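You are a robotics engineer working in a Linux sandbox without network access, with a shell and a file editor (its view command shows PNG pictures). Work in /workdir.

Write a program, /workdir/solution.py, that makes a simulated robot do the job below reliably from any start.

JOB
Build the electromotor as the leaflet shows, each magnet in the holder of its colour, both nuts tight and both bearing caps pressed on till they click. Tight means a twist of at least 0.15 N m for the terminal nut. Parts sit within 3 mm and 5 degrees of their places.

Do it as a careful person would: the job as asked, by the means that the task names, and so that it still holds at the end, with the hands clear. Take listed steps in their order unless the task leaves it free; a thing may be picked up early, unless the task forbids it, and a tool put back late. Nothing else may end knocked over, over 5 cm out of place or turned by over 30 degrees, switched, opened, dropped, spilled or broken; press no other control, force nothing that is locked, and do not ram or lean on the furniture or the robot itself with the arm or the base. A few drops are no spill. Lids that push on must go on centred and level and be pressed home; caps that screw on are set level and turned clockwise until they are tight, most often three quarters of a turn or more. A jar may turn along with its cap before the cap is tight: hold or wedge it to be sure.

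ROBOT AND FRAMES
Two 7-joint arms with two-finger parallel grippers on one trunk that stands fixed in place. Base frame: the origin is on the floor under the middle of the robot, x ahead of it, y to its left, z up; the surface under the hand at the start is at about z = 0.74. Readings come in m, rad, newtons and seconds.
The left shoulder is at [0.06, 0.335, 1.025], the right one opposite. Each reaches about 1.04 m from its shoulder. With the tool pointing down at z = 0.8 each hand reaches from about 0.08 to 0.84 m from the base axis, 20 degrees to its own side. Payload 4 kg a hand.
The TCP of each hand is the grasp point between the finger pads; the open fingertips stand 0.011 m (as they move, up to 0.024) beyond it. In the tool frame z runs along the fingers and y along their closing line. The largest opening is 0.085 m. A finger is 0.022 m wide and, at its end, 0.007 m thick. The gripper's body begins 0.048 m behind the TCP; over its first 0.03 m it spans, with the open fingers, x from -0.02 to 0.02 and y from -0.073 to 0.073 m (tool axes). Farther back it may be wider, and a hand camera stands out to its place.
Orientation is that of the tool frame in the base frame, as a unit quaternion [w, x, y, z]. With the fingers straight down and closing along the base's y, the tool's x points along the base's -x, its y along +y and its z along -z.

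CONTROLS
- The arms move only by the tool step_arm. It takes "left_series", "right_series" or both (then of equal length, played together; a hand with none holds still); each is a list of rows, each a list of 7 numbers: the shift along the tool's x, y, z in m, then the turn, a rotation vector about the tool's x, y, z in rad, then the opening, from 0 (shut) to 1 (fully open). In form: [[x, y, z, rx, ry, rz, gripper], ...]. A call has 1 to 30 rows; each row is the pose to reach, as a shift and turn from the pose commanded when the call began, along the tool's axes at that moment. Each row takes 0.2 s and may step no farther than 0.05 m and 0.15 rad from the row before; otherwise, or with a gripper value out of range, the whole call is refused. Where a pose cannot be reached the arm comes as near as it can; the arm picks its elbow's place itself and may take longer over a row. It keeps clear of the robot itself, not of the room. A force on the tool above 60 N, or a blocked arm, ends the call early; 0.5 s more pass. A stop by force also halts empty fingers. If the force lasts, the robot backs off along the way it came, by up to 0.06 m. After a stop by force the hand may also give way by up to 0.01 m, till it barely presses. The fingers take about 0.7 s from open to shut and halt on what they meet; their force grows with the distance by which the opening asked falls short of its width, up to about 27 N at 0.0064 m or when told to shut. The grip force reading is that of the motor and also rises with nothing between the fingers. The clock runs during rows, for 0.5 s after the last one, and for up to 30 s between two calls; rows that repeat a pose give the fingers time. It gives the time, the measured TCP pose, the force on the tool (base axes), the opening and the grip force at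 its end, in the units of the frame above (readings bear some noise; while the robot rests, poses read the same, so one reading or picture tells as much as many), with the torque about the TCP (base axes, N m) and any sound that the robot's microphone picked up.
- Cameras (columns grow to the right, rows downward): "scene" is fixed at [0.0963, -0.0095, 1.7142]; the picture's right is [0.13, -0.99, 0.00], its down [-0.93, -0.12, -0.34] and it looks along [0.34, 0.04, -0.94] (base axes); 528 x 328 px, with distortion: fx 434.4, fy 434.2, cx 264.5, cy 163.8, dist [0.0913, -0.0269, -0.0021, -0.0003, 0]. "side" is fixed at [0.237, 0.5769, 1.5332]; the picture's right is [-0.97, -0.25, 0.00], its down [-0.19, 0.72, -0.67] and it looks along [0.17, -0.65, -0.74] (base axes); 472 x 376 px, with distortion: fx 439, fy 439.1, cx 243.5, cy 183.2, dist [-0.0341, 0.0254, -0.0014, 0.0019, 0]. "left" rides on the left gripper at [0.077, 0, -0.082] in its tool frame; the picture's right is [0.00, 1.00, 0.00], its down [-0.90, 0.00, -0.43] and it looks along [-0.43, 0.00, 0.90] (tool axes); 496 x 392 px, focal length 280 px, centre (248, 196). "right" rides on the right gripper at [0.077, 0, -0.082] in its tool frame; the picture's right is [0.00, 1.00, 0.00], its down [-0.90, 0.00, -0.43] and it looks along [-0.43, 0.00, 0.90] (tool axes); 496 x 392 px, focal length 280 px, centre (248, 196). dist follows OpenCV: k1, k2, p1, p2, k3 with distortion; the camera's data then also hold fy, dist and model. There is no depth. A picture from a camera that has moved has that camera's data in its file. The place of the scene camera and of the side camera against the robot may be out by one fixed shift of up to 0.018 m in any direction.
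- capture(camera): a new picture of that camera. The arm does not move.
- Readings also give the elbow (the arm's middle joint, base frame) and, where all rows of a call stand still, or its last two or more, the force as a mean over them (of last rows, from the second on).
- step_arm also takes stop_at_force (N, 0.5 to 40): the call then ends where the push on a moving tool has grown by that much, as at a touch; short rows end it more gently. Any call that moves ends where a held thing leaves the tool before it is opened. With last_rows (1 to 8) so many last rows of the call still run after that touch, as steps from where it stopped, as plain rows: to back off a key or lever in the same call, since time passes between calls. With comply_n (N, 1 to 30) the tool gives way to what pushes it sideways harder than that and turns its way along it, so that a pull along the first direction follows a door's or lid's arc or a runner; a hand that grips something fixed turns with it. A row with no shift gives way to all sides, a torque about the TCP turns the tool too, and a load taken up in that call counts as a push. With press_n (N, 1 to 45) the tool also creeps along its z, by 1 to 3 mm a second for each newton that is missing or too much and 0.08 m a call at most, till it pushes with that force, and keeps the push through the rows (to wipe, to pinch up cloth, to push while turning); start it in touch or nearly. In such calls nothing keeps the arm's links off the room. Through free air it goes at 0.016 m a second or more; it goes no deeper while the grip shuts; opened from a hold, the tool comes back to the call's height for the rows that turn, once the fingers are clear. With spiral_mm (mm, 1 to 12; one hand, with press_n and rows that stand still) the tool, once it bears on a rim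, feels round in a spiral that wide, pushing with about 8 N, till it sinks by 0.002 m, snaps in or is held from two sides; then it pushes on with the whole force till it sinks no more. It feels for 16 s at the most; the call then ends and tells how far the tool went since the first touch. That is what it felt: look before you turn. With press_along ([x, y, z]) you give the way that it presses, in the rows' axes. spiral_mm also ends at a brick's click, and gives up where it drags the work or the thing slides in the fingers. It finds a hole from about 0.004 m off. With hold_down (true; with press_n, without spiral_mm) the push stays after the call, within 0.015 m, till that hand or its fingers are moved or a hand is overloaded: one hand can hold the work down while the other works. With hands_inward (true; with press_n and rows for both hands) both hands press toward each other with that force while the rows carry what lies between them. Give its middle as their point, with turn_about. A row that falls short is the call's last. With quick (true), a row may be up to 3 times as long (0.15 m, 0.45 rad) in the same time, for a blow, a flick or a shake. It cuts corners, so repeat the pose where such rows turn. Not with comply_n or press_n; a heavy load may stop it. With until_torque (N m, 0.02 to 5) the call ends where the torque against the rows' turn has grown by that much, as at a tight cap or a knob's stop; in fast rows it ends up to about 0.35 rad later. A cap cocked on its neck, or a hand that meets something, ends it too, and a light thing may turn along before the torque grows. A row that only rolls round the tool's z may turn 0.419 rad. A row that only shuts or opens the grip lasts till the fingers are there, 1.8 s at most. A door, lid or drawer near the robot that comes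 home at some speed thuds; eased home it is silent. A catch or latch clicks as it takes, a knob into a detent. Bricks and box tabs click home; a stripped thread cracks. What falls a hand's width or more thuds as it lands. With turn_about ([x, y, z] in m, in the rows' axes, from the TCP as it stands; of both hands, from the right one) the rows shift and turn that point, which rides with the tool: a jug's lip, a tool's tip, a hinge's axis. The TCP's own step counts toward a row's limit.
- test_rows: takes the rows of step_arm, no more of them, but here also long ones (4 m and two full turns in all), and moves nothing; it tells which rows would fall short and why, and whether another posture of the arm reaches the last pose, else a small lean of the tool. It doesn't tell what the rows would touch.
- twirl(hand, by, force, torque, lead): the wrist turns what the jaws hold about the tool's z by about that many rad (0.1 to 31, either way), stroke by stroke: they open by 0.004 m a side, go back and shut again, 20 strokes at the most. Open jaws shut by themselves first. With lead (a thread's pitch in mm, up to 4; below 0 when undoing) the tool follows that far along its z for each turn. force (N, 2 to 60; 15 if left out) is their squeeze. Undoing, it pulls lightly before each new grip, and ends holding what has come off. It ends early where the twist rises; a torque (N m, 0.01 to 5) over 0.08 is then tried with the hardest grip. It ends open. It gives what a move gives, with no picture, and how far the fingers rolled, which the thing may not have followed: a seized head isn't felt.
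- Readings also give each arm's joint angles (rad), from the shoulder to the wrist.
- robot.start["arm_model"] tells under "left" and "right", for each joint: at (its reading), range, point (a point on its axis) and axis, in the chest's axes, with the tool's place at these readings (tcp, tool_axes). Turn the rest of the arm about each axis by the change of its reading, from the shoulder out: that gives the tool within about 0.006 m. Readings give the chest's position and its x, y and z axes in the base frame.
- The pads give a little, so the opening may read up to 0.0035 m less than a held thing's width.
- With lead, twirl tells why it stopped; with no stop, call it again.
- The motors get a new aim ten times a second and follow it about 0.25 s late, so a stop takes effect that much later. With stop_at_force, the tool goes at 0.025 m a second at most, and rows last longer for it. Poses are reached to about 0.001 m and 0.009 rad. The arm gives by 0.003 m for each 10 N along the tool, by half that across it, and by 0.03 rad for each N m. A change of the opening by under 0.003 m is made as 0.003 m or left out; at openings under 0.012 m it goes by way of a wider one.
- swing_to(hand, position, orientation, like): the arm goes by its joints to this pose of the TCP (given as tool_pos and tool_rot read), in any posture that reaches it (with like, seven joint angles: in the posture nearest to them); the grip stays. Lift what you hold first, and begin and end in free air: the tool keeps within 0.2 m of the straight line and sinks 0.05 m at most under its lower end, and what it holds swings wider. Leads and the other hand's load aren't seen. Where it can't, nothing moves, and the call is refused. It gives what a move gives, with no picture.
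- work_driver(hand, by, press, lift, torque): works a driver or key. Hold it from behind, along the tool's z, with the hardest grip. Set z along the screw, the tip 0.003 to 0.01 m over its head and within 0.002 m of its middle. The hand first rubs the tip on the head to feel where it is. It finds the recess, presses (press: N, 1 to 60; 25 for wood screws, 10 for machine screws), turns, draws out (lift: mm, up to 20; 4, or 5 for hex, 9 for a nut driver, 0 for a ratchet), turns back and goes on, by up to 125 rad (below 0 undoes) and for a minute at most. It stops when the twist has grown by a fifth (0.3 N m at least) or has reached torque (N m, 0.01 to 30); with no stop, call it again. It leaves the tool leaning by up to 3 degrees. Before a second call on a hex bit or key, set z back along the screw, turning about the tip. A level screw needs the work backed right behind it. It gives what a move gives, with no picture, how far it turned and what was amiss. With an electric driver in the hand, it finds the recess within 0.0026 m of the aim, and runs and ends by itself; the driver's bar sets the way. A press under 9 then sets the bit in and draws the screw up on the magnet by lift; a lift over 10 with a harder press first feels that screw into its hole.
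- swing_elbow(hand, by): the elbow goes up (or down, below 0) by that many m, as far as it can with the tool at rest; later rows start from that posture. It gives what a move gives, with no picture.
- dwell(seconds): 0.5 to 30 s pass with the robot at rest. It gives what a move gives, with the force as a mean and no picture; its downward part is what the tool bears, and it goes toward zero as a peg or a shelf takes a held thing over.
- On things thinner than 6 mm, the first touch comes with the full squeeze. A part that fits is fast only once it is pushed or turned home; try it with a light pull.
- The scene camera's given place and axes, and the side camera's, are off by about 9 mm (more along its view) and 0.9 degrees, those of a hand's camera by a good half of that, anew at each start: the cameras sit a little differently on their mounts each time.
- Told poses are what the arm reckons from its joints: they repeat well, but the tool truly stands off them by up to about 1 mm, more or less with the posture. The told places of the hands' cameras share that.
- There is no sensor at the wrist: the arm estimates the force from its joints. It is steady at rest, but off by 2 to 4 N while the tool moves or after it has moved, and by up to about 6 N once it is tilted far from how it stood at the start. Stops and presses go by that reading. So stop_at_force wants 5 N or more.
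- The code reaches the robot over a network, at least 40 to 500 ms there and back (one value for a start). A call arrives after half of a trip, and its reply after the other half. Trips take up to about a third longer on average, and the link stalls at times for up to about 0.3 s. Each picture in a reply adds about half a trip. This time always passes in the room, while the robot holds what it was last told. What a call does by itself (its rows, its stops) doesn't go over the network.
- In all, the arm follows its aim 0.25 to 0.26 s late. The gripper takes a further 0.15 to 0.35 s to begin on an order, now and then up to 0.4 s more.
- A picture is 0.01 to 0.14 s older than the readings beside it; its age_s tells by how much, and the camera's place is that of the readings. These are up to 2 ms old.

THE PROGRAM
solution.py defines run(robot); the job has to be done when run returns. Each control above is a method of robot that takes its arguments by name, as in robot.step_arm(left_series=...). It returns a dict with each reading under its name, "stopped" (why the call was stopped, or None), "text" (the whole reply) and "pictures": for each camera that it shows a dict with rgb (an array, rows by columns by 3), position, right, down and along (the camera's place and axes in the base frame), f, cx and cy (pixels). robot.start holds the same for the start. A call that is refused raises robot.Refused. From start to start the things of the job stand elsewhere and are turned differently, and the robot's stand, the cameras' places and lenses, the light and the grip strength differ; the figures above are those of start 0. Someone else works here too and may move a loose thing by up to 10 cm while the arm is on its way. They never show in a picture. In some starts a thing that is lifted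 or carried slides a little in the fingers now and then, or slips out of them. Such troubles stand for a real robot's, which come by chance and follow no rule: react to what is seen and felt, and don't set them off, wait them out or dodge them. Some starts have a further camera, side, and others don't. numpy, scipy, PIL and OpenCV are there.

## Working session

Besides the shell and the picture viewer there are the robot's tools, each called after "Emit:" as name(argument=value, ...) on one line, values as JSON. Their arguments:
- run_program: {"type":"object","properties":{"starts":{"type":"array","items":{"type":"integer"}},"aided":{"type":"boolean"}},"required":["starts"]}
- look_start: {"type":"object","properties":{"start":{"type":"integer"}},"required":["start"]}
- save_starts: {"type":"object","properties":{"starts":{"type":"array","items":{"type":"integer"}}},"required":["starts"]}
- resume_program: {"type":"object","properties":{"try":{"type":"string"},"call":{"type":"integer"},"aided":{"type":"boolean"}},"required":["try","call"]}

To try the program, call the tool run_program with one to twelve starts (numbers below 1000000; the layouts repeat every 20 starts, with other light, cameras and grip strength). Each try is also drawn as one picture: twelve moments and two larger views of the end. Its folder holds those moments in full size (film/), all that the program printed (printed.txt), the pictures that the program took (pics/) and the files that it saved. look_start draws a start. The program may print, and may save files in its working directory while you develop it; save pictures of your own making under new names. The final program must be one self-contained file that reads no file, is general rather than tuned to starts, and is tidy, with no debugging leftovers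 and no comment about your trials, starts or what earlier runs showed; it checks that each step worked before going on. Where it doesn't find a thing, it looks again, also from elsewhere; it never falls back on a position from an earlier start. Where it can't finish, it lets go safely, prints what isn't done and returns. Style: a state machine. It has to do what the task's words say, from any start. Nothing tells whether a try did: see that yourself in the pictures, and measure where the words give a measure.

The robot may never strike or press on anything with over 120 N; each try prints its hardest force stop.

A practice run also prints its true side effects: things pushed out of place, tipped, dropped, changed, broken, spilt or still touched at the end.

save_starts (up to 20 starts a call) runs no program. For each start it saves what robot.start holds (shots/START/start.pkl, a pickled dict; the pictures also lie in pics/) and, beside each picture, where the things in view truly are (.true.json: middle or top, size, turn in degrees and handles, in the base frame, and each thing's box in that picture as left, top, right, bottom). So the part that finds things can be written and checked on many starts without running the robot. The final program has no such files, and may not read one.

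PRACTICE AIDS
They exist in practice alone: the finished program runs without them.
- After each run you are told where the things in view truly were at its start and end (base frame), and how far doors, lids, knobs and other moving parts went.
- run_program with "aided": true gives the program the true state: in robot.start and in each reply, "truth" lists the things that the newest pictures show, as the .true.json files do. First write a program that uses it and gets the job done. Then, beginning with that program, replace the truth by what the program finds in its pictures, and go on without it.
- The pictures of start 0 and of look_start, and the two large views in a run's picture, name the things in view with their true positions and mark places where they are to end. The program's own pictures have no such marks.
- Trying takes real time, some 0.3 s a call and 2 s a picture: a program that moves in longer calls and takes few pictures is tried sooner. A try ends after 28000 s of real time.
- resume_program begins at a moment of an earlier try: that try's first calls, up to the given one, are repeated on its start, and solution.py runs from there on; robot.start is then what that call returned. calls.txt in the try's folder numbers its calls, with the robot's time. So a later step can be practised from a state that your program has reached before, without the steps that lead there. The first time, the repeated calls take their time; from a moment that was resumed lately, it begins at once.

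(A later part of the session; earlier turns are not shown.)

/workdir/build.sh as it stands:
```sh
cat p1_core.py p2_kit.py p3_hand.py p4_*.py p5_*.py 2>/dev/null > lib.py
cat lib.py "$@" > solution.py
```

```bash
cd /workdir && cat p4_see.py
```

```text
# ---------------------------------------------------------------- finding things

BOARD_GREEN = np.array([92.0, 150.0, 82.0])


@functools.lru_cache(maxsize=4)
def tints_of(picture):
    """Masks of the picture's colours, balanced on the green of the board."""
    r, g, b = np.moveaxis(picture.smooth + 8, 2, 0)
    board = picture.smooth[(g > 1.2 * r) & (g > 1.2 * b)]
    gains = BOARD_GREEN / np.median(board, 0) if len(board) > 2000 else 1.0
    r, g, b = np.moveaxis(picture.smooth * gains + 8, 2, 0)
    u, v = np.log(r / g), np.log(g / b)
    tints = {"green": (v - u > 0.52) & (u < -0.17) & (v > 0.15),
             "blue": (u + v < -0.25) & (v < 0.05),
             "red": (u > 0.48) & (v < 0.5 * u)}
    rest = ~(tints["green"] | tints["blue"] | tints["red"])
    tints["gold"] = rest & (v > 0.42) & (u + v > 0.5)
    tints["black"] = rest & ~tints["gold"] & (np.where(u + v < 0.25, 135, 75) > g)
    tints["white"] = rest & (u + v < 0.22) & (g > 95)
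    tints["wood"] = rest & ~(tints["gold"] | tints["black"] | tints["white"])
    tints["woodlike"] = rest & (u + v > 0.25) & (u + v < 1.15) & (r > 50)
    tints["dark"] = rest & (g < 75)
    tints["copper"] = rest & (u > 0.62)
    return tints


def grown(mask, pixels=1):
    return cv2.dilate(mask.astype(np.uint8), np.ones((2 * pixels + 1,) * 2, np.uint8)) > 0


def tinted(picture, shape):
    """Mask of a shape's colours, with their blurred rim."""
    tints = tints_of(picture)
    return grown(np.any([tints[tint] for tint in shape.tints], 0)) & ~tints["green"]


def traces(picture, shape, base, known):
    """Masks of what has a shape's colours and is none of the known things, and of where it might hide.

    Of the armature's many colours, only red and copper tell it from the base and the table.
    """
    known, tints = [*known, *((fitting, base) for fitting in FITTINGS)], tints_of(picture)

    def like(*names):
        alike = [thing for thing in known if thing[0].tints & set(names)]
        return grown(silhouette(picture, [*alike, *picture.fingers]), 2)

    plate, plate_face, board_face = (silhouette(picture, [(flat, base)]) for flat in (PLATE, PLATE_FACE, BOARD_FACE))
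    wooden, covered = grown(plate | ~board_face, 2), silhouette(picture, known)
    shady = grown(plate & ~plate_face | ~board_face, 3) | grown(covered, 8) & ~wooden
    coloured = tinted(picture, shape)
    core = np.any([tints[tint] for tint in shape.tints], 0) & ~(wooden & tints["woodlike"] | shady & tints["dark"])
    sure = grown(core & (wooden | ~grown(covered, 2))) & coloured & ~like(*shape.tints)
    if shape is ARMATURE.shape:
        sure = sure & ~wooden | tints["red"] & ~like("red") | tints["copper"] & ~like("gold")
    return sure, ~sure & (coloured | covered | silhouette(picture, picture.fingers))


def blobs(mask, least=25):
    """The connected patches of a mask with their holes filled, each as an array of pixels."""
    mask = cv2.morphologyEx(mask.astype(np.uint8), cv2.MORPH_CLOSE, np.ones((3, 3), np.uint8))
    count, labels, stats, _ = cv2.connectedComponentsWithStats(mask)
    return [np.argwhere(binary_fill_holes(labels[y:y + h, x:x + w] == k))[:, ::-1] + (x, y)
            for k, (x, y, w, h, area) in enumerate(stats) if k and area >= least]


def mask_of(picture, pixels):
    mask = np.zeros(picture.size[::-1], bool)
    mask[pixels[:, 1], pixels[:, 0]] = True
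    return mask


def on_level(picture, pixels, z):
    """Where the rays through these pixels meet the height z."""
    flat = (np.asarray(pixels) - picture.centre) / picture.f
    rays = np.concatenate([flat, np.ones_like(flat[..., :1])], -1) @ picture.camera[:3, :3].T
    return picture.camera[:3, 3] + rays * (z - picture.camera[2, 3]) / np.minimum(rays[..., 2:], -1e-3)


def silhouette(picture, things, corner=(0, 0), size=None):
    """Mask of where shapes at their places show, in the whole picture or in a window of it."""
    mask = np.zeros((picture.size if size is None else size)[::-1], np.uint8)
    for shape, place in things:
        seen = inv(picture.camera) @ place
        for corners in shape.corners:
            points = carry(seen, corners)
            if points[:, 2].max() > 0.01:
                pixels = np.clip(picture.project(points) - corner, -2000, 2000)
                cv2.fillConvexPoly(mask, cv2.convexHull(np.rint(16 * pixels).astype(np.int32)), 1, shift=4)
    return mask > 0


def sight_of(picture, shape, place, others=()):
    """Arguments of a Sight for a shape at a place in the base frame."""
    back = inv(picture.camera)
    return picture, shape, back @ place, [(s, back @ T) for s, T in [*picture.fingers, *others]]


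def refine(pictures, shape, place, spread, others=(), reaches=(4, 3, 2, 1.5), slide=0, axes=None):
    """A shape's place fitted to pictures, and the share of its edges that they confirm.

    `spread` is how far the place may be off: x, y, z in mm, then three turns in degrees. They
    count from the shape's middle, along the axes of the pose `axes` (of the base frame if None).
    """
    pivot = np.eye(4) if axes is None else axes.copy()
    pivot[:3, 3] = carry(place, shape.middle)
    rest = inv(pivot) @ place

    def scene(v):
        return [sight_of(picture, shape, pivot @ pose(*v) @ rest, others) for picture in pictures]

    v = fit(scene, np.multiply(spread, [MM] * 3 + [DEG] * 3), reaches, slide)
    sights = [Sight(*term) for term in scene(v)]
    return pivot @ pose(*v) @ rest, np.average([s.support() for s in sights], weights=[len(s.points) + 1 for s in sights])


class Imprint:
    """The edges that a picture shows on a held part, pinned onto its shape so that they can be found again."""

    def __init__(self, picture, shape, place, others):
        slopes = picture.slopes()
        slopes = np.take_along_axis(slopes, np.linalg.norm(slopes, axis=3).argmax(2)[..., None, None], 2)[:, :, 0]
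        ridges = cv2.Canny(*np.moveaxis(10 * slopes, 2, 0).astype(np.int16), 45, 60, L2gradient=True)
        rows, columns = np.nonzero((ridges > 0) & grown(silhouette(picture, [(shape, place)])))
        normals = slopes[rows, columns] / np.linalg.norm(slopes[rows, columns], axis=1, keepdims=True)
        pixels = np.c_[columns, rows].astype(float)
        pixels += normals * picture.edges_near(pixels, normals, 1)[0][:, None]
        camera = inv(place) @ picture.camera
        eye, far = camera[:3, 3], carry(camera, np.c_[(pixels - picture.centre) / picture.f, np.ones(len(pixels))])
        reach = shape.meets(eye, far, 0)
        reach = np.where(reach < 1, reach, shape.meets(eye, far, 0.6 * MM))
        points, keep = eye + reach[:, None] * (far - eye), reach < 1
        for other, other_place in others:
            between = inv(other_place) @ place
            keep &= ~other.hides(carry(between, eye), carry(between, points), 1.5 * MM)
        self.points, self.middle = points[keep], shape.middle
        self.tangents = np.c_[-normals[:, 1], normals[:, 0], np.zeros(len(normals))][keep] @ camera[:3, :3].T
        self.heading = np.rint(np.arctan2(normals[keep, 1], normals[keep, 0]) / math.pi * 8).astype(int) % 8

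    def outline(self, eye):
        return np.arange(len(self.points))

    def find(self, picture, held, others):
        """The part's pose in the hand's frame, and its support; it may have slid and swung between the pads."""
        angles = np.arange(8) * math.pi / 8
        across = np.linalg.norm(picture.slopes() @ np.array([np.cos(angles), np.sin(angles)]), axis=2)
        worth = np.sqrt(np.minimum(across, 20))
        few = slice(None, None, len(self.points) // 250 + 1)
        sight = inv(picture.camera) @ picture.hand
        pivot = pose(*carry(held, self.middle))
        shifts = np.array([(a + b, 0, a - b) for a in np.arange(-14, 14.1, 0.25) for b in np.arange(-9, 9.1, 1.5)]) * MM
        guesses = []
        for swing in np.arange(-30, 31, 2) * DEG:
            swung = pivot @ pose(ry=swing) @ inv(pivot) @ held
            pixels = picture.project(carry(sight, carry(swung, self.points[few]) + shifts[:, None]))
            columns, rows = np.moveaxis(np.clip(np.rint(pixels), 0, picture.size - 1).astype(int), 2, 0)
            scores = worth[rows, columns, self.heading[few]].mean(1)
            guesses.append((scores.max(), pose(*shifts[scores.argmax()]) @ swung))
        guesses = [held] + [guess for _, guess in sorted(guesses, key=lambda guess: -guess[0])[:3]]
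        fits = [refine([picture], self, picture.hand @ guess, (3, 0.5, 3, 1, 3, 1), others, (2, 1.5, 1.5), axes=picture.hand)
                for guess in guesses]
        place, support = max(fits, key=lambda found: found[1] + 0.03 * (found is fits[0]))
        return inv(picture.hand) @ place, support


def find_base(picture, board_z):
    """The motor base, known by its red and blue holders; None if it doesn't show."""
    rim = board_z + 38 * MM
    tints = tints_of(picture)
    reds, blues = ([on_level(picture, blob.mean(0), rim) for blob in blobs(tints[colour])]
                   for colour in ("red", "blue"))
    best, best_support = None, 0.5
    for red in reds:
        for blue in blues:
            across = blue - red
            if abs(np.linalg.norm(across) / MM - 2 * HOLDER_X) > 14:
                continue
            for turn in (0, -8, 8):
                guess = pose(*(red + blue) / 2, rz=math.atan2(across[1], across[0]) + turn * DEG)
                guess = guess @ at(0, -HOLDER_Y, -38)
                guess, _ = refine([picture], BASE, guess, (10, 10, 10, 0, 0, 5), reaches=(8, 6, 4), slide=10)
                place, support = refine([picture], BASE, guess, (5, 5, 5, 0, 0, 3))
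                if support > best_support:
                    best, best_support = place, support
    return best


def floor_under(base, point):
    """The height of the plate, the board or the table, whichever lies under a point."""
    x, y, _ = carry(inv(base), point) / MM
    level = -BOARD_THICKNESS
    if abs(x - BOARD_MIDDLE[0]) < BOARD_SIZE[0] / 2 and abs(y - BOARD_MIDDLE[1]) < BOARD_SIZE[1] / 2:
        level = PLATE_TOP if abs(x) < PLATE_SIZE[0] / 2 and abs(y) < PLATE_SIZE[1] / 2 else 0
    return carry(base, np.array([x, y, level]) * MM)[2]


class Part:
    """A part as it was seen; `score` tells how well the pictures bear it out, from 0 to 1."""

    def __init__(self, kind, place, score):
        self.kind, self.place, self.score = kind, place, score
        self.middle = carry(place, kind.shape.middle)
        self.upright = tilt_of(place) < 6 * DEG
        self.solid = kind.shape, place

    def overlaps(self, other):
        return apart(self.middle, other.middle) < 10 or clearance(*self.solid, [other.solid]) < -3


def without_doubles(parts):
    """Of parts that take up the same room, only the one that explains most stays."""
    kept = []
    for part in sorted(parts, key=lambda part: -part.score * part.kind.shape.radius):
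        if not any(part.overlaps(other) for other in kept):
            kept.append(part)
    return kept


def match_blob(picture, blob, kind, floor, others):
    """The part of a kind, lying at the height `floor`, that best explains a blob; or None."""
    shape, centre = kind.shape, blob.mean(0)
    corner = blob.min(0) - 12
    size = blob.max(0) + 12 - corner
    target = np.zeros(size[::-1], bool)
    target[tuple((blob - corner).T[::-1])] = True
    reach = picture.f * shape.radius / np.linalg.norm(on_level(picture, centre, floor) - picture.camera[:3, 3])
    if not 0.5 < np.linalg.norm(blob - centre, axis=1).max() / reach < 2.2:
        return None

    def overlap(place):
        mask = silhouette(picture, [(shape, place)], corner, size)
        return (mask & target).sum() / (mask | target).sum(), mask

    guesses = []
    for rest, lying in enumerate(kind.rests):
        height = floor + carry(lying, shape.middle)[2]
        spot = on_level(picture, centre, height)
        for yaw in range(0, 360 if rest else kind.twin, 15):
            place = pose(*spot[:2], floor, rz=yaw * DEG) @ lying
            mask = overlap(place)[1]
            if mask.any():
                place = pose(*spot - on_level(picture, np.argwhere(mask).mean(0)[::-1] + corner, height)) @ place
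                guesses.append((overlap(place)[0], rest, place))
    guesses.sort(key=lambda guess: -guess[0])
    upright = [guess for guess in guesses[4:] if guess[1] == 0][:2]
    best = None
    for share, rest, place in guesses[:4] + upright:
        if share > 0.4:
            place, support = refine([picture], shape, place, (3, 3, 0, 0, 0, 8), others, (3, 2, 1.5), int(reach / 8))
            score = support * overlap(place)[0] * (0.85 if rest else 1)
            if score > (best.score if best else 0.3):
                best = Part(kind, place, score)
    return best


def patches(picture, kind, base, known):
    """Blobs in a kind's colours on or beside the board, each with the point on the floor behind it."""
    tints = tints_of(picture)
    ground = tints["green"] | tints["woodlike"] & ~tints["dark"] | silhouette(picture, [(BOARD, base)])
    for blob in blobs(traces(picture, kind.shape, base, known)[0], 60):
        spot = on_level(picture, blob.mean(0), base[2, 3] + 10 * MM)
        x, y, _ = carry(inv(base), spot) / MM
        area = mask_of(picture, blob)
        around = grown(area, 5) & ~grown(area, 2)
        if picture.inside(blob, 1).all() and abs(x) < LEAFLET_X + 30 and abs(y) < 450 and ground[around].mean() > 0.5:
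            yield blob, np.r_[spot[:2], floor_under(base, spot)]


def find_parts(picture, kinds, base, known):
    """The parts that show whole and lie on the level, apart from the known things."""
    found = []
    for kind in kinds:
        others = [thing for thing in known if thing[0] is not kind.stand]
        for blob, spot in patches(picture, kind, base, others):
            part = match_blob(picture, blob, kind, spot[2], [(BASE, base), *others])
            if part:
                found.append((part.score * len(blob), part, blob))
    parts = []
    for _, part, blob in sorted(found, key=first, reverse=True):
        if silhouette(picture, [other.solid for other in parts])[blob[:, 1], blob[:, 0]].mean() < 0.3:
            parts.append(part)
    return parts


def find_clues(picture, kind, base, known):
    """Spots that may belong to a part of this kind however it lies, each with a weight of up to 1."""
    tints = tints_of(picture)
    telling = tints["red"] | tints["copper"] if kind is ARMATURE else tinted(picture, kind.shape)
    for blob, spot in patches(picture, kind, base, known):
        scale = np.linalg.norm(spot - picture.camera[:3, 3]) / picture.f
        area = telling[mask_of(picture, blob)].sum() * (scale / MM) ** 2
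        if area > 30 and scale * np.linalg.norm(blob - blob.mean(0), axis=1).max() < 1.6 * kind.shape.radius:
            on_board = spot[2] > base[2, 3] - 10 * MM
            yield min(area / 300, 1) * (1 if on_board else 0.5), on_level(picture, blob.mean(0), spot[2] + 12 * MM)


def likeliest(clues, radius):
    """The weight and the middle of the weightiest group of clues."""
    groups = [[clue for clue in clues if np.linalg.norm(clue[1] - spot) < radius] for _, spot in clues]
    weights, spots = zip(*max(groups, key=lambda group: sum(map(first, group))))
    return sum(weights), np.average(spots, 0, weights)


def follow(picture, part, known):
    """A part fitted anew where it was last seen; None if it is no longer there."""
    place, support = refine([picture], *part.solid, (3, 3, 0, 0, 0, 6), known, slide=4)
    area = silhouette(picture, [(part.kind.shape, place)]) & ~silhouette(picture, picture.fingers)
    if support > 0.45 and tinted(picture, part.kind.shape)[area].mean() > 0.7:
        return Part(part.kind, place, 0.9 * support * (1 if part.upright else 0.85))
    return None


class Outline:
    """The patch that a part makes in a picture, near a spot; places of the part can be rated by it."""

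    def __init__(self, picture, shape, spot, base, known):
        seen = carry(inv(picture.camera), spot)
        centre, reach = picture.project(seen), picture.f * (shape.radius + 4 * MM) / np.linalg.norm(seen)
        sure, maybe = traces(picture, shape, base, known)
        pieces, patch = blobs(sure), np.zeros_like(sure)
        if pieces:
            centre = max(pieces, key=lambda blob: np.exp(-((blob - centre) ** 2).sum(1) / reach ** 2).sum()).mean(0)
        for blob in pieces:
            if np.median(np.linalg.norm(blob - centre, axis=1)) < 1.2 * reach:
                patch[blob[:, 1], blob[:, 0]] = True
        self.centre = np.argwhere(patch).mean(0)[::-1] if patch.any() else centre
        self.picture, self.shape, self.size = picture, shape, np.full(2, int(3.4 * reach))
        self.corner = np.rint(self.centre - self.size / 2)
        self.patch, self.clear = (
            cv2.warpAffine(mask.astype(np.uint8), np.c_[np.eye(2), -self.corner], self.size.tolist()) > 0
            for mask in (patch & ~grown(~(patch | maybe)), ~(patch | sure | maybe)))

    def overlap(self, place):
        mask = silhouette(self.picture, [(self.shape, place)], self.corner, self.size)
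        hit, spilt, whole = (np.count_nonzero(m) for m in (mask & self.patch, mask & self.clear, mask))
        return hit / (np.count_nonzero(self.patch) + spilt + 0.1 * (whole - hit - spilt) + 1)


def solve(pictures, kind, spot, base, known, seat):
    """A part that lies near a spot in any way at all, or in its seat, from pictures taken from several sides."""
    shape, chance = kind.shape, np.random.default_rng(0)
    outlines = [Outline(picture, shape, spot, base, known) for picture in pictures]
    eyes = [picture.camera[:3, 3] for picture in pictures]
    rays = [on_level(outline.picture, outline.centre, spot[2]) - eye for outline, eye in zip(outlines, eyes)]
    across = [np.eye(3) - np.outer(ray, ray) / (ray @ ray) for ray in rays]
    middle = np.linalg.solve(sum(across), sum(matrix @ eye for matrix, eye in zip(across, eyes)))
    pivot = pose(*shape.cloud.mean(0))

    def rated(place):
        return np.mean([outline.overlap(place) for outline in outlines]), place

    def climbed(best, step, tries):
        for _ in range(tries):
            nudge = chance.normal(0, step, 6) * chance.integers(0, 2, 6) * ([MM] * 3 + [3 * DEG] * 3)
            best = max(best, rated(best[1] @ pivot @ pose(*nudge) @ inv(pivot)), key=first)
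        return best

    crowd = [rated(pose(*chance.normal(middle, shape.radius / 8), *turn) @ inv(pivot))
             for turn in Rotation.random(1200, chance).as_rotvec()]
    for keep, step, tries in (50, 5, 30), (16, 3, 50), (3, 1.5, 60):
        crowd = [climbed(best, step, tries) for best in sorted(crowd, key=first, reverse=True)[:keep]]
    flips = [pivot @ pose(0, 0, 0, *turn) @ inv(pivot) for turn in math.pi * np.eye(4, 3)]
    guesses = [climbed(rated(place @ flip), 1.5, 40)[1] for _, place in crowd for flip in flips]
    solids, fits = [(BASE, base), *known], []
    for guess in [seat, *guesses, *(levelled(guess, shape) for guess in guesses)]:
        place, support = refine(pictures, shape, guess, (3, 3, 3, 8, 8, 8), solids, (5, 4, 3, 2, 1.5))
        shown = sum(len(Sight(*sight_of(picture, shape, place, solids)).points) for picture in pictures)
        sunk = -clearance(shape, place, [(BOARD, base), (PLATE, base)], -1.5) - 1.5
        score = support * math.sqrt(rated(place)[0])
        fits.append((score * math.sqrt(support * shown) / (1 + sunk / 4), score, place))
    _, score, place = max(fits, key=first)
    return Part(kind, settled(pictures, kind, place), score)


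def levelled(place, shape):
    """A shape's place, turned about its middle till its steepest axis stands upright."""
    steepest = max([*place[:3, :3].T, *-place[:3, :3].T], key=lambda axis: axis[2])
    return righting(steepest, carry(place, shape.middle)) @ place


def settled(pictures, kind, place):
    """Of the poses that give a part the same outline, the one to work with."""
    if kind in (NUT, ARMATURE):
        axis = np.array([0, kind is ARMATURE, kind is NUT])
        spun = [place @ pose(0, 0, 0, *axis * angle * DEG) for angle in range(360)]
        place = max(spun, key=lambda T: T[2, 2] - abs(T[2, 0]))
    if kind in (RED_MAGNET, BLUE_MAGNET):
        def paleness(picture, T):
            seen = inv(picture.camera) @ T
            letter = LETTER * [np.sign(inv(seen)[0, 3]), 1, 1]
            return picture.colours(picture.project(carry(seen, letter)))[:, 1].mean()

        place = max(place, place @ at(z=40) @ pose(rx=math.pi), key=lambda T: sum(paleness(p, T) for p in pictures))
    level = levelled(place, kind.shape)
    return level if np.linalg.norm(unpack(inv(level) @ place)[3:]) < (2 if kind is ARMATURE else 5) * DEG else place


def mount_from_base(pictures, base):
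    """The camera's pose on the hand and the base's place, from views of the base from several sides."""
    first = pictures[0]
    mount = inv(first.hand) @ first.camera
    base = refine(pictures[1:2], BASE, base, (5, 5, 5, 0, 0, 3), reaches=(8, 6, 4, 3, 2), slide=10)[0]

    def scene(v):
        for picture in pictures:
            picture.camera = picture.hand @ mount @ pose(*v[:6])
        fingers = inv(mount @ pose(*v[:6])) @ pose(0, 0, 0, *v[12:])
        return [*(sight_of(picture, BASE, base @ pose(*v[6:12])) for picture in pictures),
                *((first, finger, fingers) for finger, _ in first.fingers)]

    v = fit(scene, [0.003] * 3 + [0.01] * 3 + [0.003] * 5 + [0.02] + [0.003] * 3, (6, 5, 4, 3, 2, 1.5))
    return mount @ pose(*v[:6]), base @ pose(*v[6:12])
```

```bash
cd /workdir && sh build.sh && tail -5 solution.py
```

```text
            print("not done:", kind.name)


def run(robot):
    Job(robot).run()
```

Emit:
run_program(starts=[21,22,27,34])

```text
start 21: the program ran to its end; ended at 621 s after 285 calls; force stops 0; side effects: none; picture: runs/028_start21/film.png
truly, at the start (base frame, m): bearing post middle [0.39, 0.17, 0.789], turned -90.0 degrees; bearing post middle [0.39, 0.105, 0.789], turned -90.0 degrees; wound armature middle [0.56, -0.273, 0.787], turned 0.0 degrees; red magnet block middle [0.54, 0.175, 0.785], turned -90.0 degrees; blue magnet block middle [0.54, 0.1, 0.785], turned -90.0 degrees; brush holder middle [0.444, -0.215, 0.79], turned -90.0 degrees; brush holder middle [0.444, -0.27, 0.79], turned -90.0 degrees; bearing cap middle [0.46, 0.17, 0.772], turned -90.0 degrees; bearing cap middle [0.46, 0.105, 0.772], turned -90.0 degrees; terminal nut middle [0.38, -0.33, 0.772], turned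 -90.0 degrees; terminal nut middle [0.445, -0.33, 0.772], turned -90.0 degrees; motor base middle [0.47, -0.065, 0.786], turned -90.0 degrees; electromotor board middle [0.475, -0.075, 0.765], turned -90.0 degrees; electromotor leaflet middle [0.793, -0.076, 0.873], turned -105.0 degrees
truly, at the end (base frame, m): bearing post middle [0.471, -0.01, 0.805], turned -90.0 degrees; bearing post middle [0.47, -0.123, 0.805], turned -90.0 degrees; wound armature middle [0.471, -0.064, 0.819], turned 0.0 degrees; red magnet block middle [0.445, -0.055, 0.815], turned -90.0 degrees; blue magnet block middle [0.497, -0.056, 0.815], turned -91.0 degrees; brush holder middle [0.44, -0.103, 0.806], turned -90.0 degrees; brush holder middle [0.501, -0.103, 0.806], turned 90.0 degrees; bearing cap middle [0.471, -0.01, 0.832], turned -90.0 degrees; bearing cap middle [0.47, -0.123, 0.832], turned -90.0 degrees; terminal nut middle [0.514, -0.103, 0.8], turned -147.0 degrees; terminal nut middle [0.426, -0.103, 0.8], turned -88.0 degrees; motor base middle [0.47, -0.065, 0.786], turned -90.0 degrees; electromotor board middle [0.475, -0.075, 0.765], turned -90.0 degrees; electromotor leaflet middle [0.793, -0.076, 0.873], turned -105.0 degrees

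start 22: the program ran to its end; ended at 639 s after 289 calls; force stops 0; side effects: none; picture: runs/028_start22/film.png
truly, at the start (base frame, m): bearing post middle [0.39, 0.22, 0.789], turned -90.0 degrees; bearing post middle [0.39, 0.155, 0.789], turned -90.0 degrees; wound armature middle [0.56, -0.223, 0.787], turned 0.0 degrees; red magnet block middle [0.54, 0.225, 0.785], turned -90.0 degrees; blue magnet block middle [0.54, 0.15, 0.785], turned -90.0 degrees; brush holder middle [0.444, -0.165, 0.79], turned -90.0 degrees; brush holder middle [0.444, -0.22, 0.79], turned -90.0 degrees; bearing cap middle [0.46, 0.22, 0.772], turned -90.0 degrees; bearing cap middle [0.46, 0.155, 0.772], turned -90.0 degrees; terminal nut middle [0.38, -0.28, 0.772], turned -90.0 degrees; terminal nut middle [0.445, -0.28, 0.772], turned -90.0 degrees; motor base middle [0.47, -0.015, 0.786], turned -90.0 degrees; electromotor board middle [0.475, -0.025, 0.765], turned -90.0 degrees; electromotor leaflet middle [0.785, 0.06, 0.873], turned -100.0 degrees
truly, at the end (base frame, m): bearing post middle [0.47, 0.04, 0.805], turned -90.0 degrees; bearing post middle [0.471, -0.073, 0.805], turned -90.0 degrees; wound armature middle [0.471, -0.014, 0.819], turned 0.0 degrees; red magnet block middle [0.444, -0.006, 0.815], turned -89.0 degrees; blue magnet block middle [0.496, -0.005, 0.815], turned -90.0 degrees; brush holder middle [0.441, -0.054, 0.806], turned -89.0 degrees; brush holder middle [0.501, -0.052, 0.806], turned 90.0 degrees; bearing cap middle [0.47, 0.04, 0.832], turned -90.0 degrees; bearing cap middle [0.471, -0.073, 0.832], turned -90.0 degrees; terminal nut middle [0.514, -0.053, 0.8], turned -148.0 degrees; terminal nut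 middle [0.426, -0.053, 0.8], turned -114.0 degrees; motor base middle [0.47, -0.015, 0.786], turned -90.0 degrees; electromotor board middle [0.475, -0.025, 0.765], turned -90.0 degrees; electromotor leaflet middle [0.785, 0.06, 0.873], turned -100.0 degrees

start 27: the program ran to its end; ended at 740 s after 286 calls; force stops 0; side effects: none; picture: runs/028_start27/film.png
truly, at the start (base frame, m): bearing post middle [0.39, 0.22, 0.789], turned -90.0 degrees; bearing post middle [0.39, 0.155, 0.789], turned -90.0 degrees; wound armature middle [0.56, -0.223, 0.787], turned 0.0 degrees; red magnet block middle [0.54, 0.225, 0.785], turned -90.0 degrees; blue magnet block middle [0.54, 0.15, 0.785], turned -90.0 degrees; brush holder middle [0.444, -0.165, 0.79], turned -90.0 degrees; brush holder middle [0.444, -0.22, 0.79], turned -90.0 degrees; bearing cap middle [0.46, 0.22, 0.772], turned -90.0 degrees; bearing cap middle [0.46, 0.155, 0.772], turned -90.0 degrees; terminal nut middle [0.38, -0.28, 0.772], turned -90.0 degrees; terminal nut middle [0.445, -0.28, 0.772], turned -90.0 degrees; motor base middle [0.47, -0.015, 0.786], turned -90.0 degrees; electromotor board middle [0.475, -0.025, 0.765], turned -90.0 degrees; electromotor leaflet middle [0.793, 0.054, 0.873], turned -79.0 degrees
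truly, at the end (base frame, m): bearing post middle [0.47, 0.039, 0.805], turned -90.0 degrees; bearing post middle [0.47, -0.073, 0.805], turned -90.0 degrees; wound armature middle [0.471, -0.013, 0.819], turned 0.0 degrees; red magnet block middle [0.444, -0.006, 0.815], turned -90.0 degrees; blue magnet block middle [0.496, -0.006, 0.815], turned -90.0 degrees; brush holder middle [0.44, -0.054, 0.806], turned -90.0 degrees; brush holder middle [0.5, -0.053, 0.806], turned 90.0 degrees; bearing cap middle [0.47, 0.039, 0.832], turned -90.0 degrees; bearing cap middle [0.47, -0.073, 0.832], turned -90.0 degrees; terminal nut middle [0.514, -0.053, 0.8], turned -149.0 degrees; terminal nut middle [0.426, -0.054, 0.8], turned -94.0 degrees; motor base middle [0.47, -0.015, 0.786], turned -90.0 degrees; electromotor board middle [0.475, -0.025, 0.765], turned -90.0 degrees; electromotor leaflet middle [0.793, 0.054, 0.873], turned -79.0 degrees

start 34: the program ran to its end; ended at 645 s after 286 calls; force stops 0; side effects: none; picture: runs/028_start34/film.png
truly, at the start (base frame, m): bearing post middle [0.39, 0.27, 0.789], turned -90.0 degrees; bearing post middle [0.39, 0.205, 0.789], turned -90.0 degrees; wound armature middle [0.56, -0.173, 0.787], turned 0.0 degrees; red magnet block middle [0.54, 0.275, 0.785], turned -90.0 degrees; blue magnet block middle [0.54, 0.2, 0.785], turned -90.0 degrees; brush holder middle [0.444, -0.115, 0.79], turned -90.0 degrees; brush holder middle [0.444, -0.17, 0.79], turned -90.0 degrees; bearing cap middle [0.46, 0.27, 0.772], turned -90.0 degrees; bearing cap middle [0.46, 0.205, 0.772], turned -90.0 degrees; terminal nut middle [0.38, -0.23, 0.772], turned -90.0 degrees; terminal nut middle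 [0.445, -0.23, 0.772], turned -90.0 degrees; motor base middle [0.47, 0.035, 0.786], turned -90.0 degrees; electromotor board middle [0.475, 0.025, 0.765], turned -90.0 degrees; electromotor leaflet middle [0.785, 0.149, 0.873], turned -89.0 degrees
truly, at the end (base frame, m): bearing post middle [0.471, 0.09, 0.805], turned -90.0 degrees; bearing post middle [0.47, -0.023, 0.805], turned -90.0 degrees; wound armature middle [0.471, 0.037, 0.819], turned 0.0 degrees; red magnet block middle [0.445, 0.045, 0.815], turned -90.0 degrees; blue magnet block middle [0.497, 0.045, 0.815], turned -90.0 degrees; brush holder middle [0.44, -0.002, 0.806], turned -90.0 degrees; brush holder middle [0.501, -0.003, 0.806], turned 90.0 degrees; bearing cap middle [0.471, 0.09, 0.832], turned -90.0 degrees; bearing cap middle [0.47, -0.023, 0.832], turned -90.0 degrees; terminal nut middle [0.514, -0.003, 0.8], turned -161.0 degrees; terminal nut middle [0.426, -0.003, 0.8], turned -89.0 degrees; motor base middle [0.47, 0.035, 0.786], turned -90.0 degrees; electromotor board middle [0.475, 0.025, 0.765], turned -90.0 degrees; electromotor leaflet middle [0.785, 0.149, 0.873], turned -89.0 degrees
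```

View /workdir/runs/028_start27/film.png

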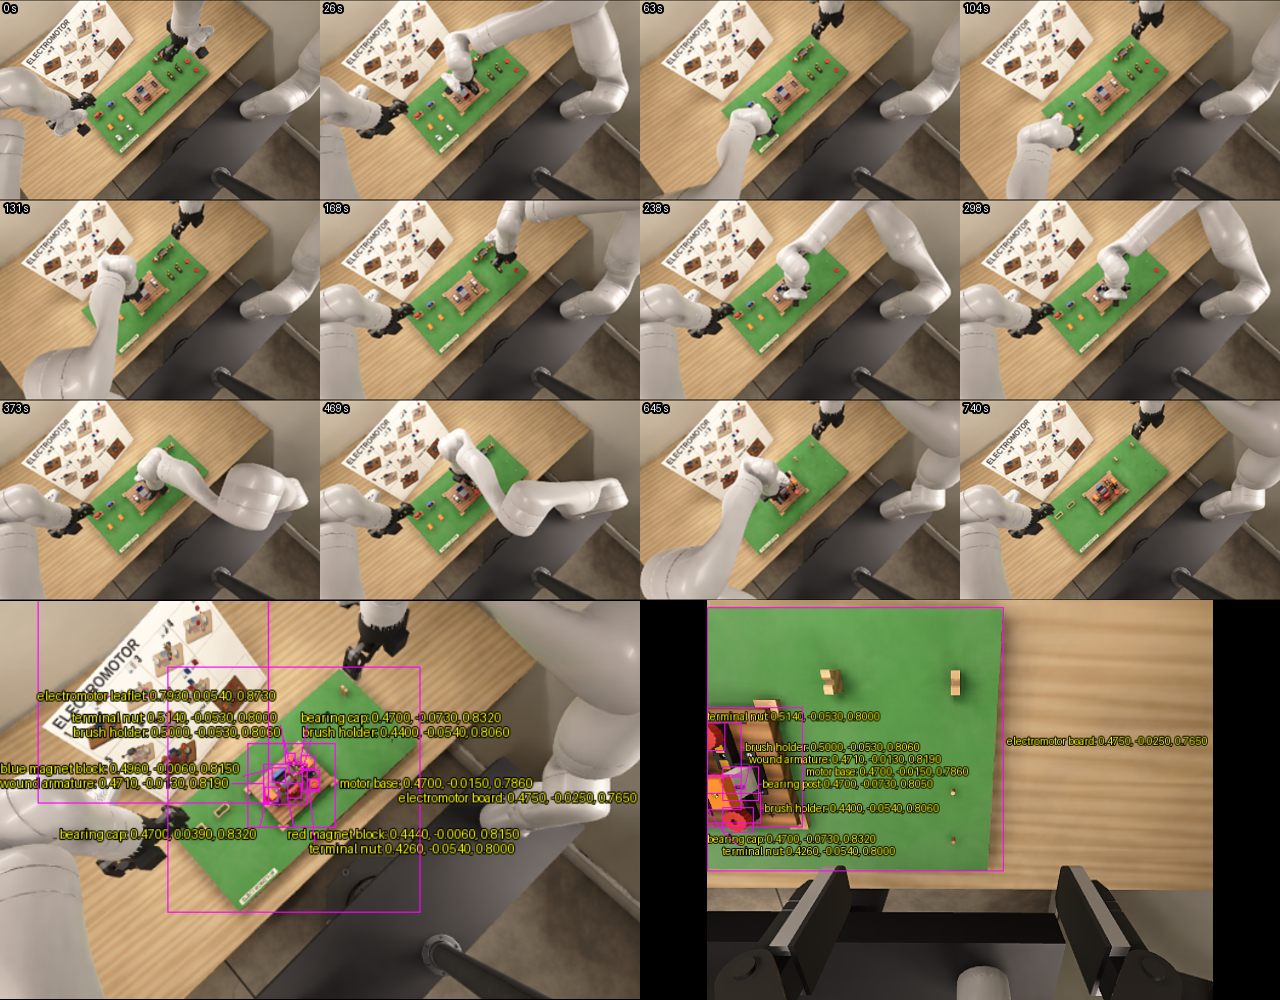

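```bash
cd /workdir && cp solution.py solution.clean028.bak && for s in 21 22 27 34; do echo "== $s"; cat runs/028_start$s/printed.txt; ls runs/028_start$s | tr '\n' ' '; done
```

```text
== 21
calls.txt film film.png pics printed.txt solution.py == 22
calls.txt film film.png pics printed.txt solution.py == 27
calls.txt film film.png pics printed.txt solution.py == 34
calls.txt film film.png pics printed.txt solution.py # notes (dev only)
```

```bash
cd /workdir && cat lg.sh sv2.py && sh lg.sh 027_start10 "DROP" 60 230
```

```text
# sh lg.sh run from-regex lines
awk -v p="$2" '$0~p{f=1} f' runs/$1/log.txt | sed 's/the force on the tool changed by as much as was asked.*/touch/; s/the commanded pose.*//' | cut -c1-${4:-190} | head -${3:-50}
# python3 sv2.py run:shot[:x0,y0,x1,y1] ... ncols
from dev import *
ims=[]; C={}
for a in sys.argv[1:-1]:
    f=a.split(':'); E=C.setdefault(f[0],None) or pickle.load(open(f'runs/{f[0]}/shots.pkl','rb')); C[f[0]]=E
    im=np.ascontiguousarray(E[int(f[1])]['data']['rgb'][...,::-1])
    if len(f)>2: x0,y0,x1,y1=eval(f[2]); im=im[y0:y1,x0:x1]
    sc=min(496/im.shape[1],392/im.shape[0]); im=cv2.resize(im,None,fx=sc,fy=sc,interpolation=cv2.INTER_CUBIC)[:392,:496]
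    o=np.zeros((392,496,3),np.uint8); o[:im.shape[0],:im.shape[1]]=im; cv2.putText(o,f[0][-7:]+':'+f[1],(4,16),0,0.55,(255,255,255),2); ims.append(o)
sheet(ims,int(sys.argv[-1]))
DROP bearing post seat 0.53 [ -0. -58.  75.]
trouble: injected drop
recover call 39 t=59.4 bearing post left [ -0.3 -58.2 122.5   1.2   3.6 179.8] open 0.0 wrist -45
choose call 40 t=60.4 bearing post left [ -0.3 -58.2 122.5   1.2   3.6 179.8] open 0.0 wrist -45
search call 40 t=60.4 bearing post left [ -0.3 -58.2 122.5   1.2   3.6 179.8] open 0.0 wrist -45
   [42 shot 15]
     truth [([-79, 235, 24], 0), ([-12, -33, 31], 111)]
     seen al nut t0 [-25, -265, 7] 15 s0.95; g post t0 [86, -209, 24] 120 s0.42; al nut t0 [-90, -265, 7] 16 s0.94; holder t0 [-26, -150, 25] 1 s0.64; g post t90 [-15, -33, 22] 4 s0.36; holder t0 [-26, -205, 25] 1 s0.55
choose call 42 t=61.7 bearing post left [  0.1 -58.2 200.    0.1  -0.1 179.9] open 85.3 wrist -46
examine call 42 t=61.7 bearing post left [  0.1 -58.2 200.    0.1  -0.1 179.9] open 85.3 wrist -46
   [44 shot 16]
     truth [([-79, 235, 24], 0), ([-12, -33, 31], 111)]
   [47 shot 17]
     truth [([-79, 235, 24], 0), ([-12, -33, 31], 111)]
   [49 shot 18]
     truth [([-79, 235, 24], 0), ([-12, -33, 31], 111)]
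     seen ng cap t0 [-9, 171, 7] 0 s0.88; ng cap t0 [-9, 236, 7] -1 s0.80; g post t0 [-78, 236, 24] 0 s0.86
     solved [-79. 236.  24.] from [-78. 236.  24.] tilt 0 s0.91
grasp call 49 t=78.3 bearing post left [-79.1 235.5 123.2  -0.1  -0.1 163.1] open 85.3 wrist -9
   [52 shot 19]
     truth [([-79, 235, 24], 0), ([-12, -33, 31], 111)]
     refine grasp part moved [-0.01 -0.03  0.05 -0.    0.   -0.24] 0.93
     refine grasp part moved [ 0.49 -0.07  0.94 -0.01  0.49 -0.33] 0.93
   [54 shot 20]
     truth [([-79, 234, 24], 0), ([-12, -33, 31], 111)]
     refine grasp part moved [-0.08 -0.3   0.   -0.    0.   -1.37] 0.95
align call 54 t=88.2 bearing post left [ -79.2  234.6   46.7   -0.4    0.1 -179.7] open 12.0 wrist -25
   [58 shot 21]
     in hand [ 0.01  0.03 -0.02] [0.09 0.04 0.07] 0.87
     refine find_base_again base moved [-0.47 -0.33  0.29  0.    0.    0.03] 0.93
insert call 58 t=94.2 bearing post left [   0.1  -58.3   86.6   -0.6   -0.1 -178. ] open 12.0 wrist -47
   [59 step_arm t=97.3] stopped in row 7 (left hand): touch
     press 12 {} [ 0.48 -1.44 13.52 -0.16  0.1   0.08] F [-1.8 -0.9 12.3] open 12.0
   [61 shot 22]
     in hand [-0.03  0.04  0.02] [0.13 0.05 0.1 ] 0.88
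     refine find_base_again base moved [ 0.12  0.79  0.05 -0.   -0.   -0.05] 0.94
   [62 step_arm t=117.3] the left tool went since the first touch: [0.0, 0.0001, -0.0021]
     press 16 {'spiral_mm': 2} [ 0.55 -1.49 11.27  0.52  0.45 -1.7 ] F [-2.2  3.3  8. ] open 12.0
trouble: the bearing post does not go into its seat
recover call 62 t=117.3 bearing post left [   0.4  -60.5   74.    -1.     0.9 -179.8] open 12.0 wrist -46
align call 63 t=118.2 bearing post left [   0.4  -60.4   74.    -1.     0.9 -179.8] open 12.0 wrist -46
   [68 shot 23]
     in hand [ 0.04  0.07 -0.03] [ 0.24 -0.02  0.06] 0.87
     refine find_base_again base moved [ 0.03 -1.22 -0.06  0.    0.    0.06] 0.95
insert call 68 t=122.9 bearing post left [  -0.8  -58.    86.5   -0.1    0.4 -177.8] open 12.0 wrist -47
   [69 step_arm t=125.7] stopped in row 6 (left hand): touch
     press 12 {} [ 0.52 -0.71 12.73 -0.39  0.1  -0.15] F [-1.5 -0.8 11.9] open 12.0
   [71 shot 24]
     in hand [-0.03  0.06  0.05] [ 0.2  -0.03  0.02] 0.89
     refine find_base_again base moved [ 0.08  0.9  -0.2  -0.   -0.   -0.06] 0.94
   [72 step_arm t=145.4] the left tool went since the first touch: [0.0, -0.0001, -0.0045]
     press 16 {'spiral_mm': 2} [ 0.31 -0.85  8.13  0.41  0.45  0.49] F [-0.5  2.2  8.1] open 12.0
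trouble: the bearing post does not go into its seat
recover call 72 t=145.4 bearing post left [   0.2  -59.8   70.9   -1.     0.7 -177.6] open 12.0 wrist -47
align call 73 t=146.4 bearing post left [   0.2  -59.8   70.9   -1.     0.7 -177.6] open 12.0 wrist -47
   [77 shot 25]
     in hand [ 0.25 -0.01 -0.24] [-0.02 -0.1  -0.09] 0.87
     refine find_base_again base moved [-0.53 -0.75  0.15  0.    0.    0.03] 0.93
insert call 77 t=150.1 bearing post left [   0.1  -57.8   87.     0.1    0.3 -177.8] open 12.0 wrist -47
   [78 step_arm t=153.2] stopped in row 8 (left hand): touch
```

```bash
cd /workdir && python3 sv2.py 027_start10:15 027_start10:15:150,100,350,260 027_start10:21 027_start10:22 2
```

```text
(no output)
```

View /workdir/v/a.png

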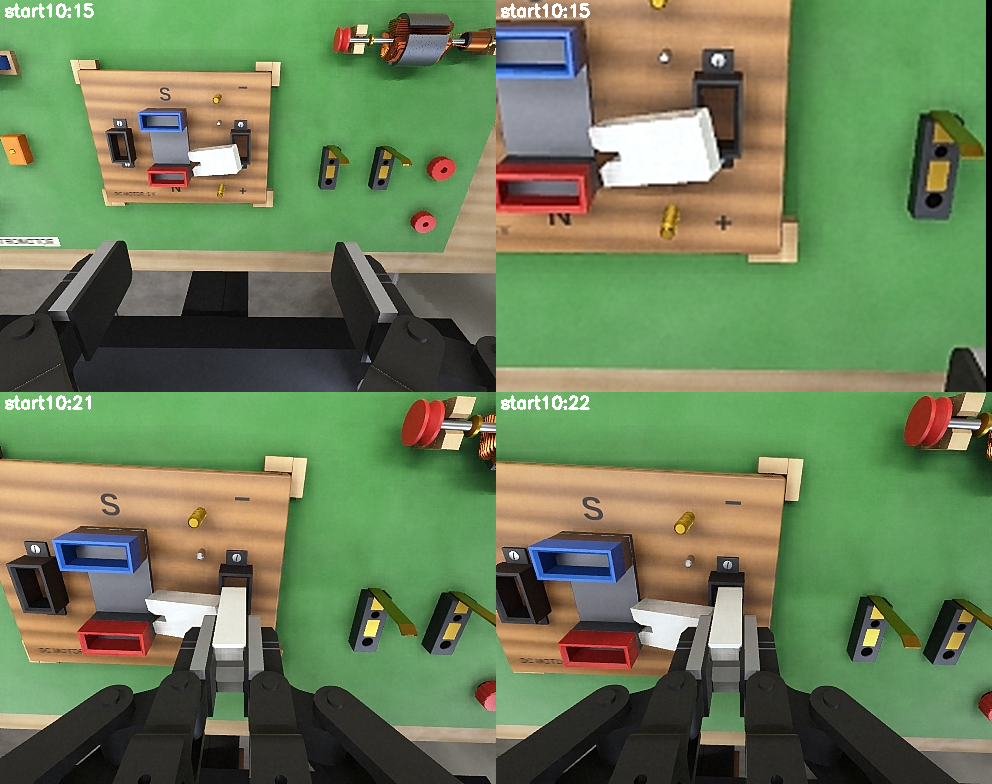

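```bash
cd /workdir && sh lg.sh 027_start5 "DROP" 400 200 | grep -v "truth\|in hand\|refine\|press" | head -70
```

```text
DROP bearing post transit 0.67 [-26.  18.  85.]
trouble: injected drop
recover call 38 t=64.5 bearing post left [ -26.7   17.1  133.7    3.9    1.  -178.8] open 0.0 wrist -65
choose call 39 t=65.7 bearing post left [ -26.7   17.1  133.7    3.9    1.  -178.8] open 0.0 wrist -65
search call 39 t=65.7 bearing post left [ -26.7   17.1  133.7    3.9    1.  -178.8] open 0.0 wrist -65
   [41 shot 15]
     seen ng cap t0 [-10, 235, 7] -180 s0.82; magnet t0 [70, 165, 20] 0 s0.70; ng cap t0 [-10, 170, 7] 0 s0.85; holder t0 [-26, -150, 25] 1 s0.63; g post t0 [-80, 235, 24] -180 s0.87
   [43 shot 16]
     seen ng cap t0 [-9, 170, 7] 1 s0.89; g post t0 [-78, 235, 24] 180 s0.79; magnet t0 [72, 166, 20] 1 s0.74; magnet t0 [72, 241, 20] 1 s0.70; ng cap t0 [-9, 235, 7] -179 s0.86
   [45 shot 17]
     seen ng cap t0 [-10, 235, 7] 180 s0.90; ng cap t0 [-10, 170, 7] 0 s0.86; magnet t0 [70, 165, 20] 0 s0.72; holder t0 [-26, -150, 25] 1 s0.61; g post t0 [-79, 235, 24] -179 s0.84; magnet t0 [70, 24
   [47 shot 18]
     seen g post t0 [-79, 235, 24] 1 s0.88; ng cap t0 [-9, 170, 7] 180 s0.88; magnet t0 [71, 165, 20] 2 s0.84; magnet t0 [71, 239, 20] 1 s0.88; ng cap t0 [-9, 235, 7] 179 s0.88
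   [49 shot 19]
     seen magnet t0 [71, 166, 20] -1 s0.84; ng cap t0 [-9, 171, 7] 180 s0.91; g post t0 [-79, 236, 24] 178 s0.83; ng cap t0 [-9, 236, 7] 1 s0.71; magnet t0 [71, 241, 20] -1 s0.86
   [51 shot 20]
     seen al nut t0 [-27, -265, 7] 15 s0.81; al nut t0 [-92, -265, 7] -1 s0.85; mature t0 [87, -209, 22] 0 s0.64; holder t0 [-28, -150, 25] -0 s0.81; holder t0 [-28, -205, 25] 0 s0.74
   [53 shot 21]
     seen al nut t0 [-26, -265, 7] 15 s0.93; al nut t0 [-91, -265, 7] 0 s0.92; holder t0 [-27, -150, 25] 1 s0.61; holder t0 [-27, -205, 25] 2 s0.51
   [55 shot 22]
     seen al nut t0 [-91, -265, 7] 15 s0.93; holder t0 [-27, -205, 25] 0 s0.60; al nut t0 [-26, -265, 7] 0 s0.90; mature t0 [88, -210, 22] -0 s0.61; holder t0 [-27, -150, 25] 0 s0.81
   [57 shot 23]
     seen al nut t0 [-92, -264, 7] -1 s0.81; holder t0 [-28, -150, 25] 1 s0.64; ng cap t0 [-12, 233, 7] -1 s0.43; mature t0 [88, -209, 22] 1 s0.63; holder t0 [-28, -205, 25] 0 s0.75; ng cap t0 [-12, 1
choose call 57 t=106.3 bearing post right [ -61.2 -249.   260.5   -0.9   -0.1  130.2] open 85.1 wrist -63
examine call 58 t=111.0 bearing post left [  24.2  270.5  219.6   -0.1   -0.4 -179.8] open 85.1 wrist -23
   [60 shot 24]
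   [63 shot 25]
   [65 shot 26]
     seen ng cap t0 [-9, 236, 7] 1 s0.85; g post t0 [-78, 235, 24] 0 s0.87
     solved [-79. 235.  23.] from [-78. 235.  24.] tilt 0 s0.93
grasp call 65 t=126.6 bearing post left [-79.8 235.6 122.6   0.1   0.2 157.1] open 85.1 wrist -19
   [68 shot 27]
   [70 shot 28]
align call 70 t=138.1 bearing post left [ -79.2  235.4   46.3   -0.3    0.1 -179.9] open 11.9 wrist -50
   [74 shot 29]
insert call 74 t=145.0 bearing post left [ -0.2 -57.3  87.1   0.5  -0.1 179.7] open 11.9 wrist -66
   [75 step_arm t=149.0] stopped in row 11 (left hand): touch
release call 76 t=151.3 bearing post left [ -0.2 -58.8  63.1   0.1  -0.7 179.6] open 11.9 wrist -68
   [79 shot 30]
placed bearing post [-0.69 -0.14  0.46 -0.35  1.65 -0.12] 0.98
choose call 79 t=154.5 bearing post left [ -0.5 -58.2 102.2   0.2  -0.8 179.7] open 19.2 wrist -66
examine call 79 t=154.5 bearing post left [ -0.5 -58.2 102.2   0.2  -0.8 179.7] open 19.2 wrist -66
   [81 shot 31]
   [84 shot 32]
   [86 shot 33]
     seen ng cap t0 [-9, 170, 7] -180 s0.91; magnet t0 [71, 165, 20] 0 s0.65; magnet t0 [70, 240, 20] 1 s0.73
     solved [ 15.  80. 108.] from [23. 86. 12.] tilt 141 s0.13
choose call 86 t=170.3 bearing post left [ 23.7  85.6 110.7   0.2  -0.2 145. ] open 85.1 wrist -25
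search call 86 t=170.3 bearing post left [ 23.7  85.6 110.7   0.2  -0.2 145. ] open 85.1 wrist -25
   [88 shot 34]
     seen ng cap t0 [-9, 235, 7] 1 s0.92; ng cap t0 [-9, 170, 7] 0 s0.75; magnet t0 [71, 240, 20] -0 s0.83; magnet t0 [71, 165, 20] -0 s0.84
   [90 shot 35]
     seen ng cap t0 [-8, 171, 7] 1 s0.87; ng cap t0 [-8, 235, 7] 1 s0.89; magnet t0 [72, 166, 20] 2 s0.76; magnet t0 [72, 241, 20] 2 s0.77
   [92 shot 36]
     seen ng cap t0 [-10, 235, 7] 180 s0.90; magnet t0 [70, 240, 20] -0 s0.64; ng cap t0 [-10, 170, 7] -0 s0.86; magnet t0 [70, 165, 20] -0 s0.65; holder t0 [-26, -149, 25] 1 s0.62
   [94 shot 37]
     seen ng cap t0 [-9, 170, 7] 1 s0.92; ng cap t0 [-9, 235, 7] 179 s0.89; magnet t0 [71, 165, 20] 2 s0.84; magnet t0 [72, 242, 20] 1 s0.78
   [96 shot 38]
     seen magnet t0 [71, 166, 20] -0 s0.85; magnet t0 [71, 241, 20] -1 s0.89; ng cap t0 [-9, 171, 7] 1 s0.89; ng cap t0 [-9, 236, 7] -180 s0.68
   [98 shot 39]
     seen holder t0 [-28, -150, 25] -0 s0.62; al nut t0 [-27, -265, 7] 15 s0.82; al nut t0 [-92, -265, 7] -1 s0.87; holder t0 [-28, -205, 25] 0 s0.57; mature t0 [88, -210, 21] 0 s0.70
   [100 shot 40]
     seen al nut t0 [-25, -265, 7] 15 s0.88; al nut t0 [-90, -265, 7] 0 s0.93; holder t0 [-26, -205, 25] 2 s0.51; holder t0 [-26, -150, 25] 2 s0.76
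   [102 shot 41]
     seen al nut t0 [-91, -265, 7] 15 s0.92; holder t0 [-27, -205, 25] -0 s0.61; al nut t0 [-26, -265, 7] 15 s0.87; mature t0 [89, -210, 21] -0 s0.57; holder t0 [-27, -150, 25] 1 s0.79
   [104 shot 42]
     seen al nut t0 [-27, -265, 7] 16 s0.92; al nut t0 [-92, -265, 7] -1 s0.82; holder t0 [-28, -150, 25] 1 s0.61; mature t0 [88, -209, 21] 0 s0.63; holder t0 [-28, -205, 25] 1 s0.76; ng cap t0 [-12, 
choose call 104 t=216.4 bearing post right [ -61.  -250.1  260.3   -0.5   -0.   129.9] open 85.1 wrist -64
examine call 104 t=216.4 bearing post right [ -61.  -250.1  260.3   -0.5   -0.   129.9] open 85.1 wrist -64
   [106 shot 43]
```

```bash
cd /workdir && python3 sv2.py 027_start5:15 027_start5:17 027_start5:29 027_start5:31 027_start5:32 027_start5:34 3
```

```text
(no output)
```

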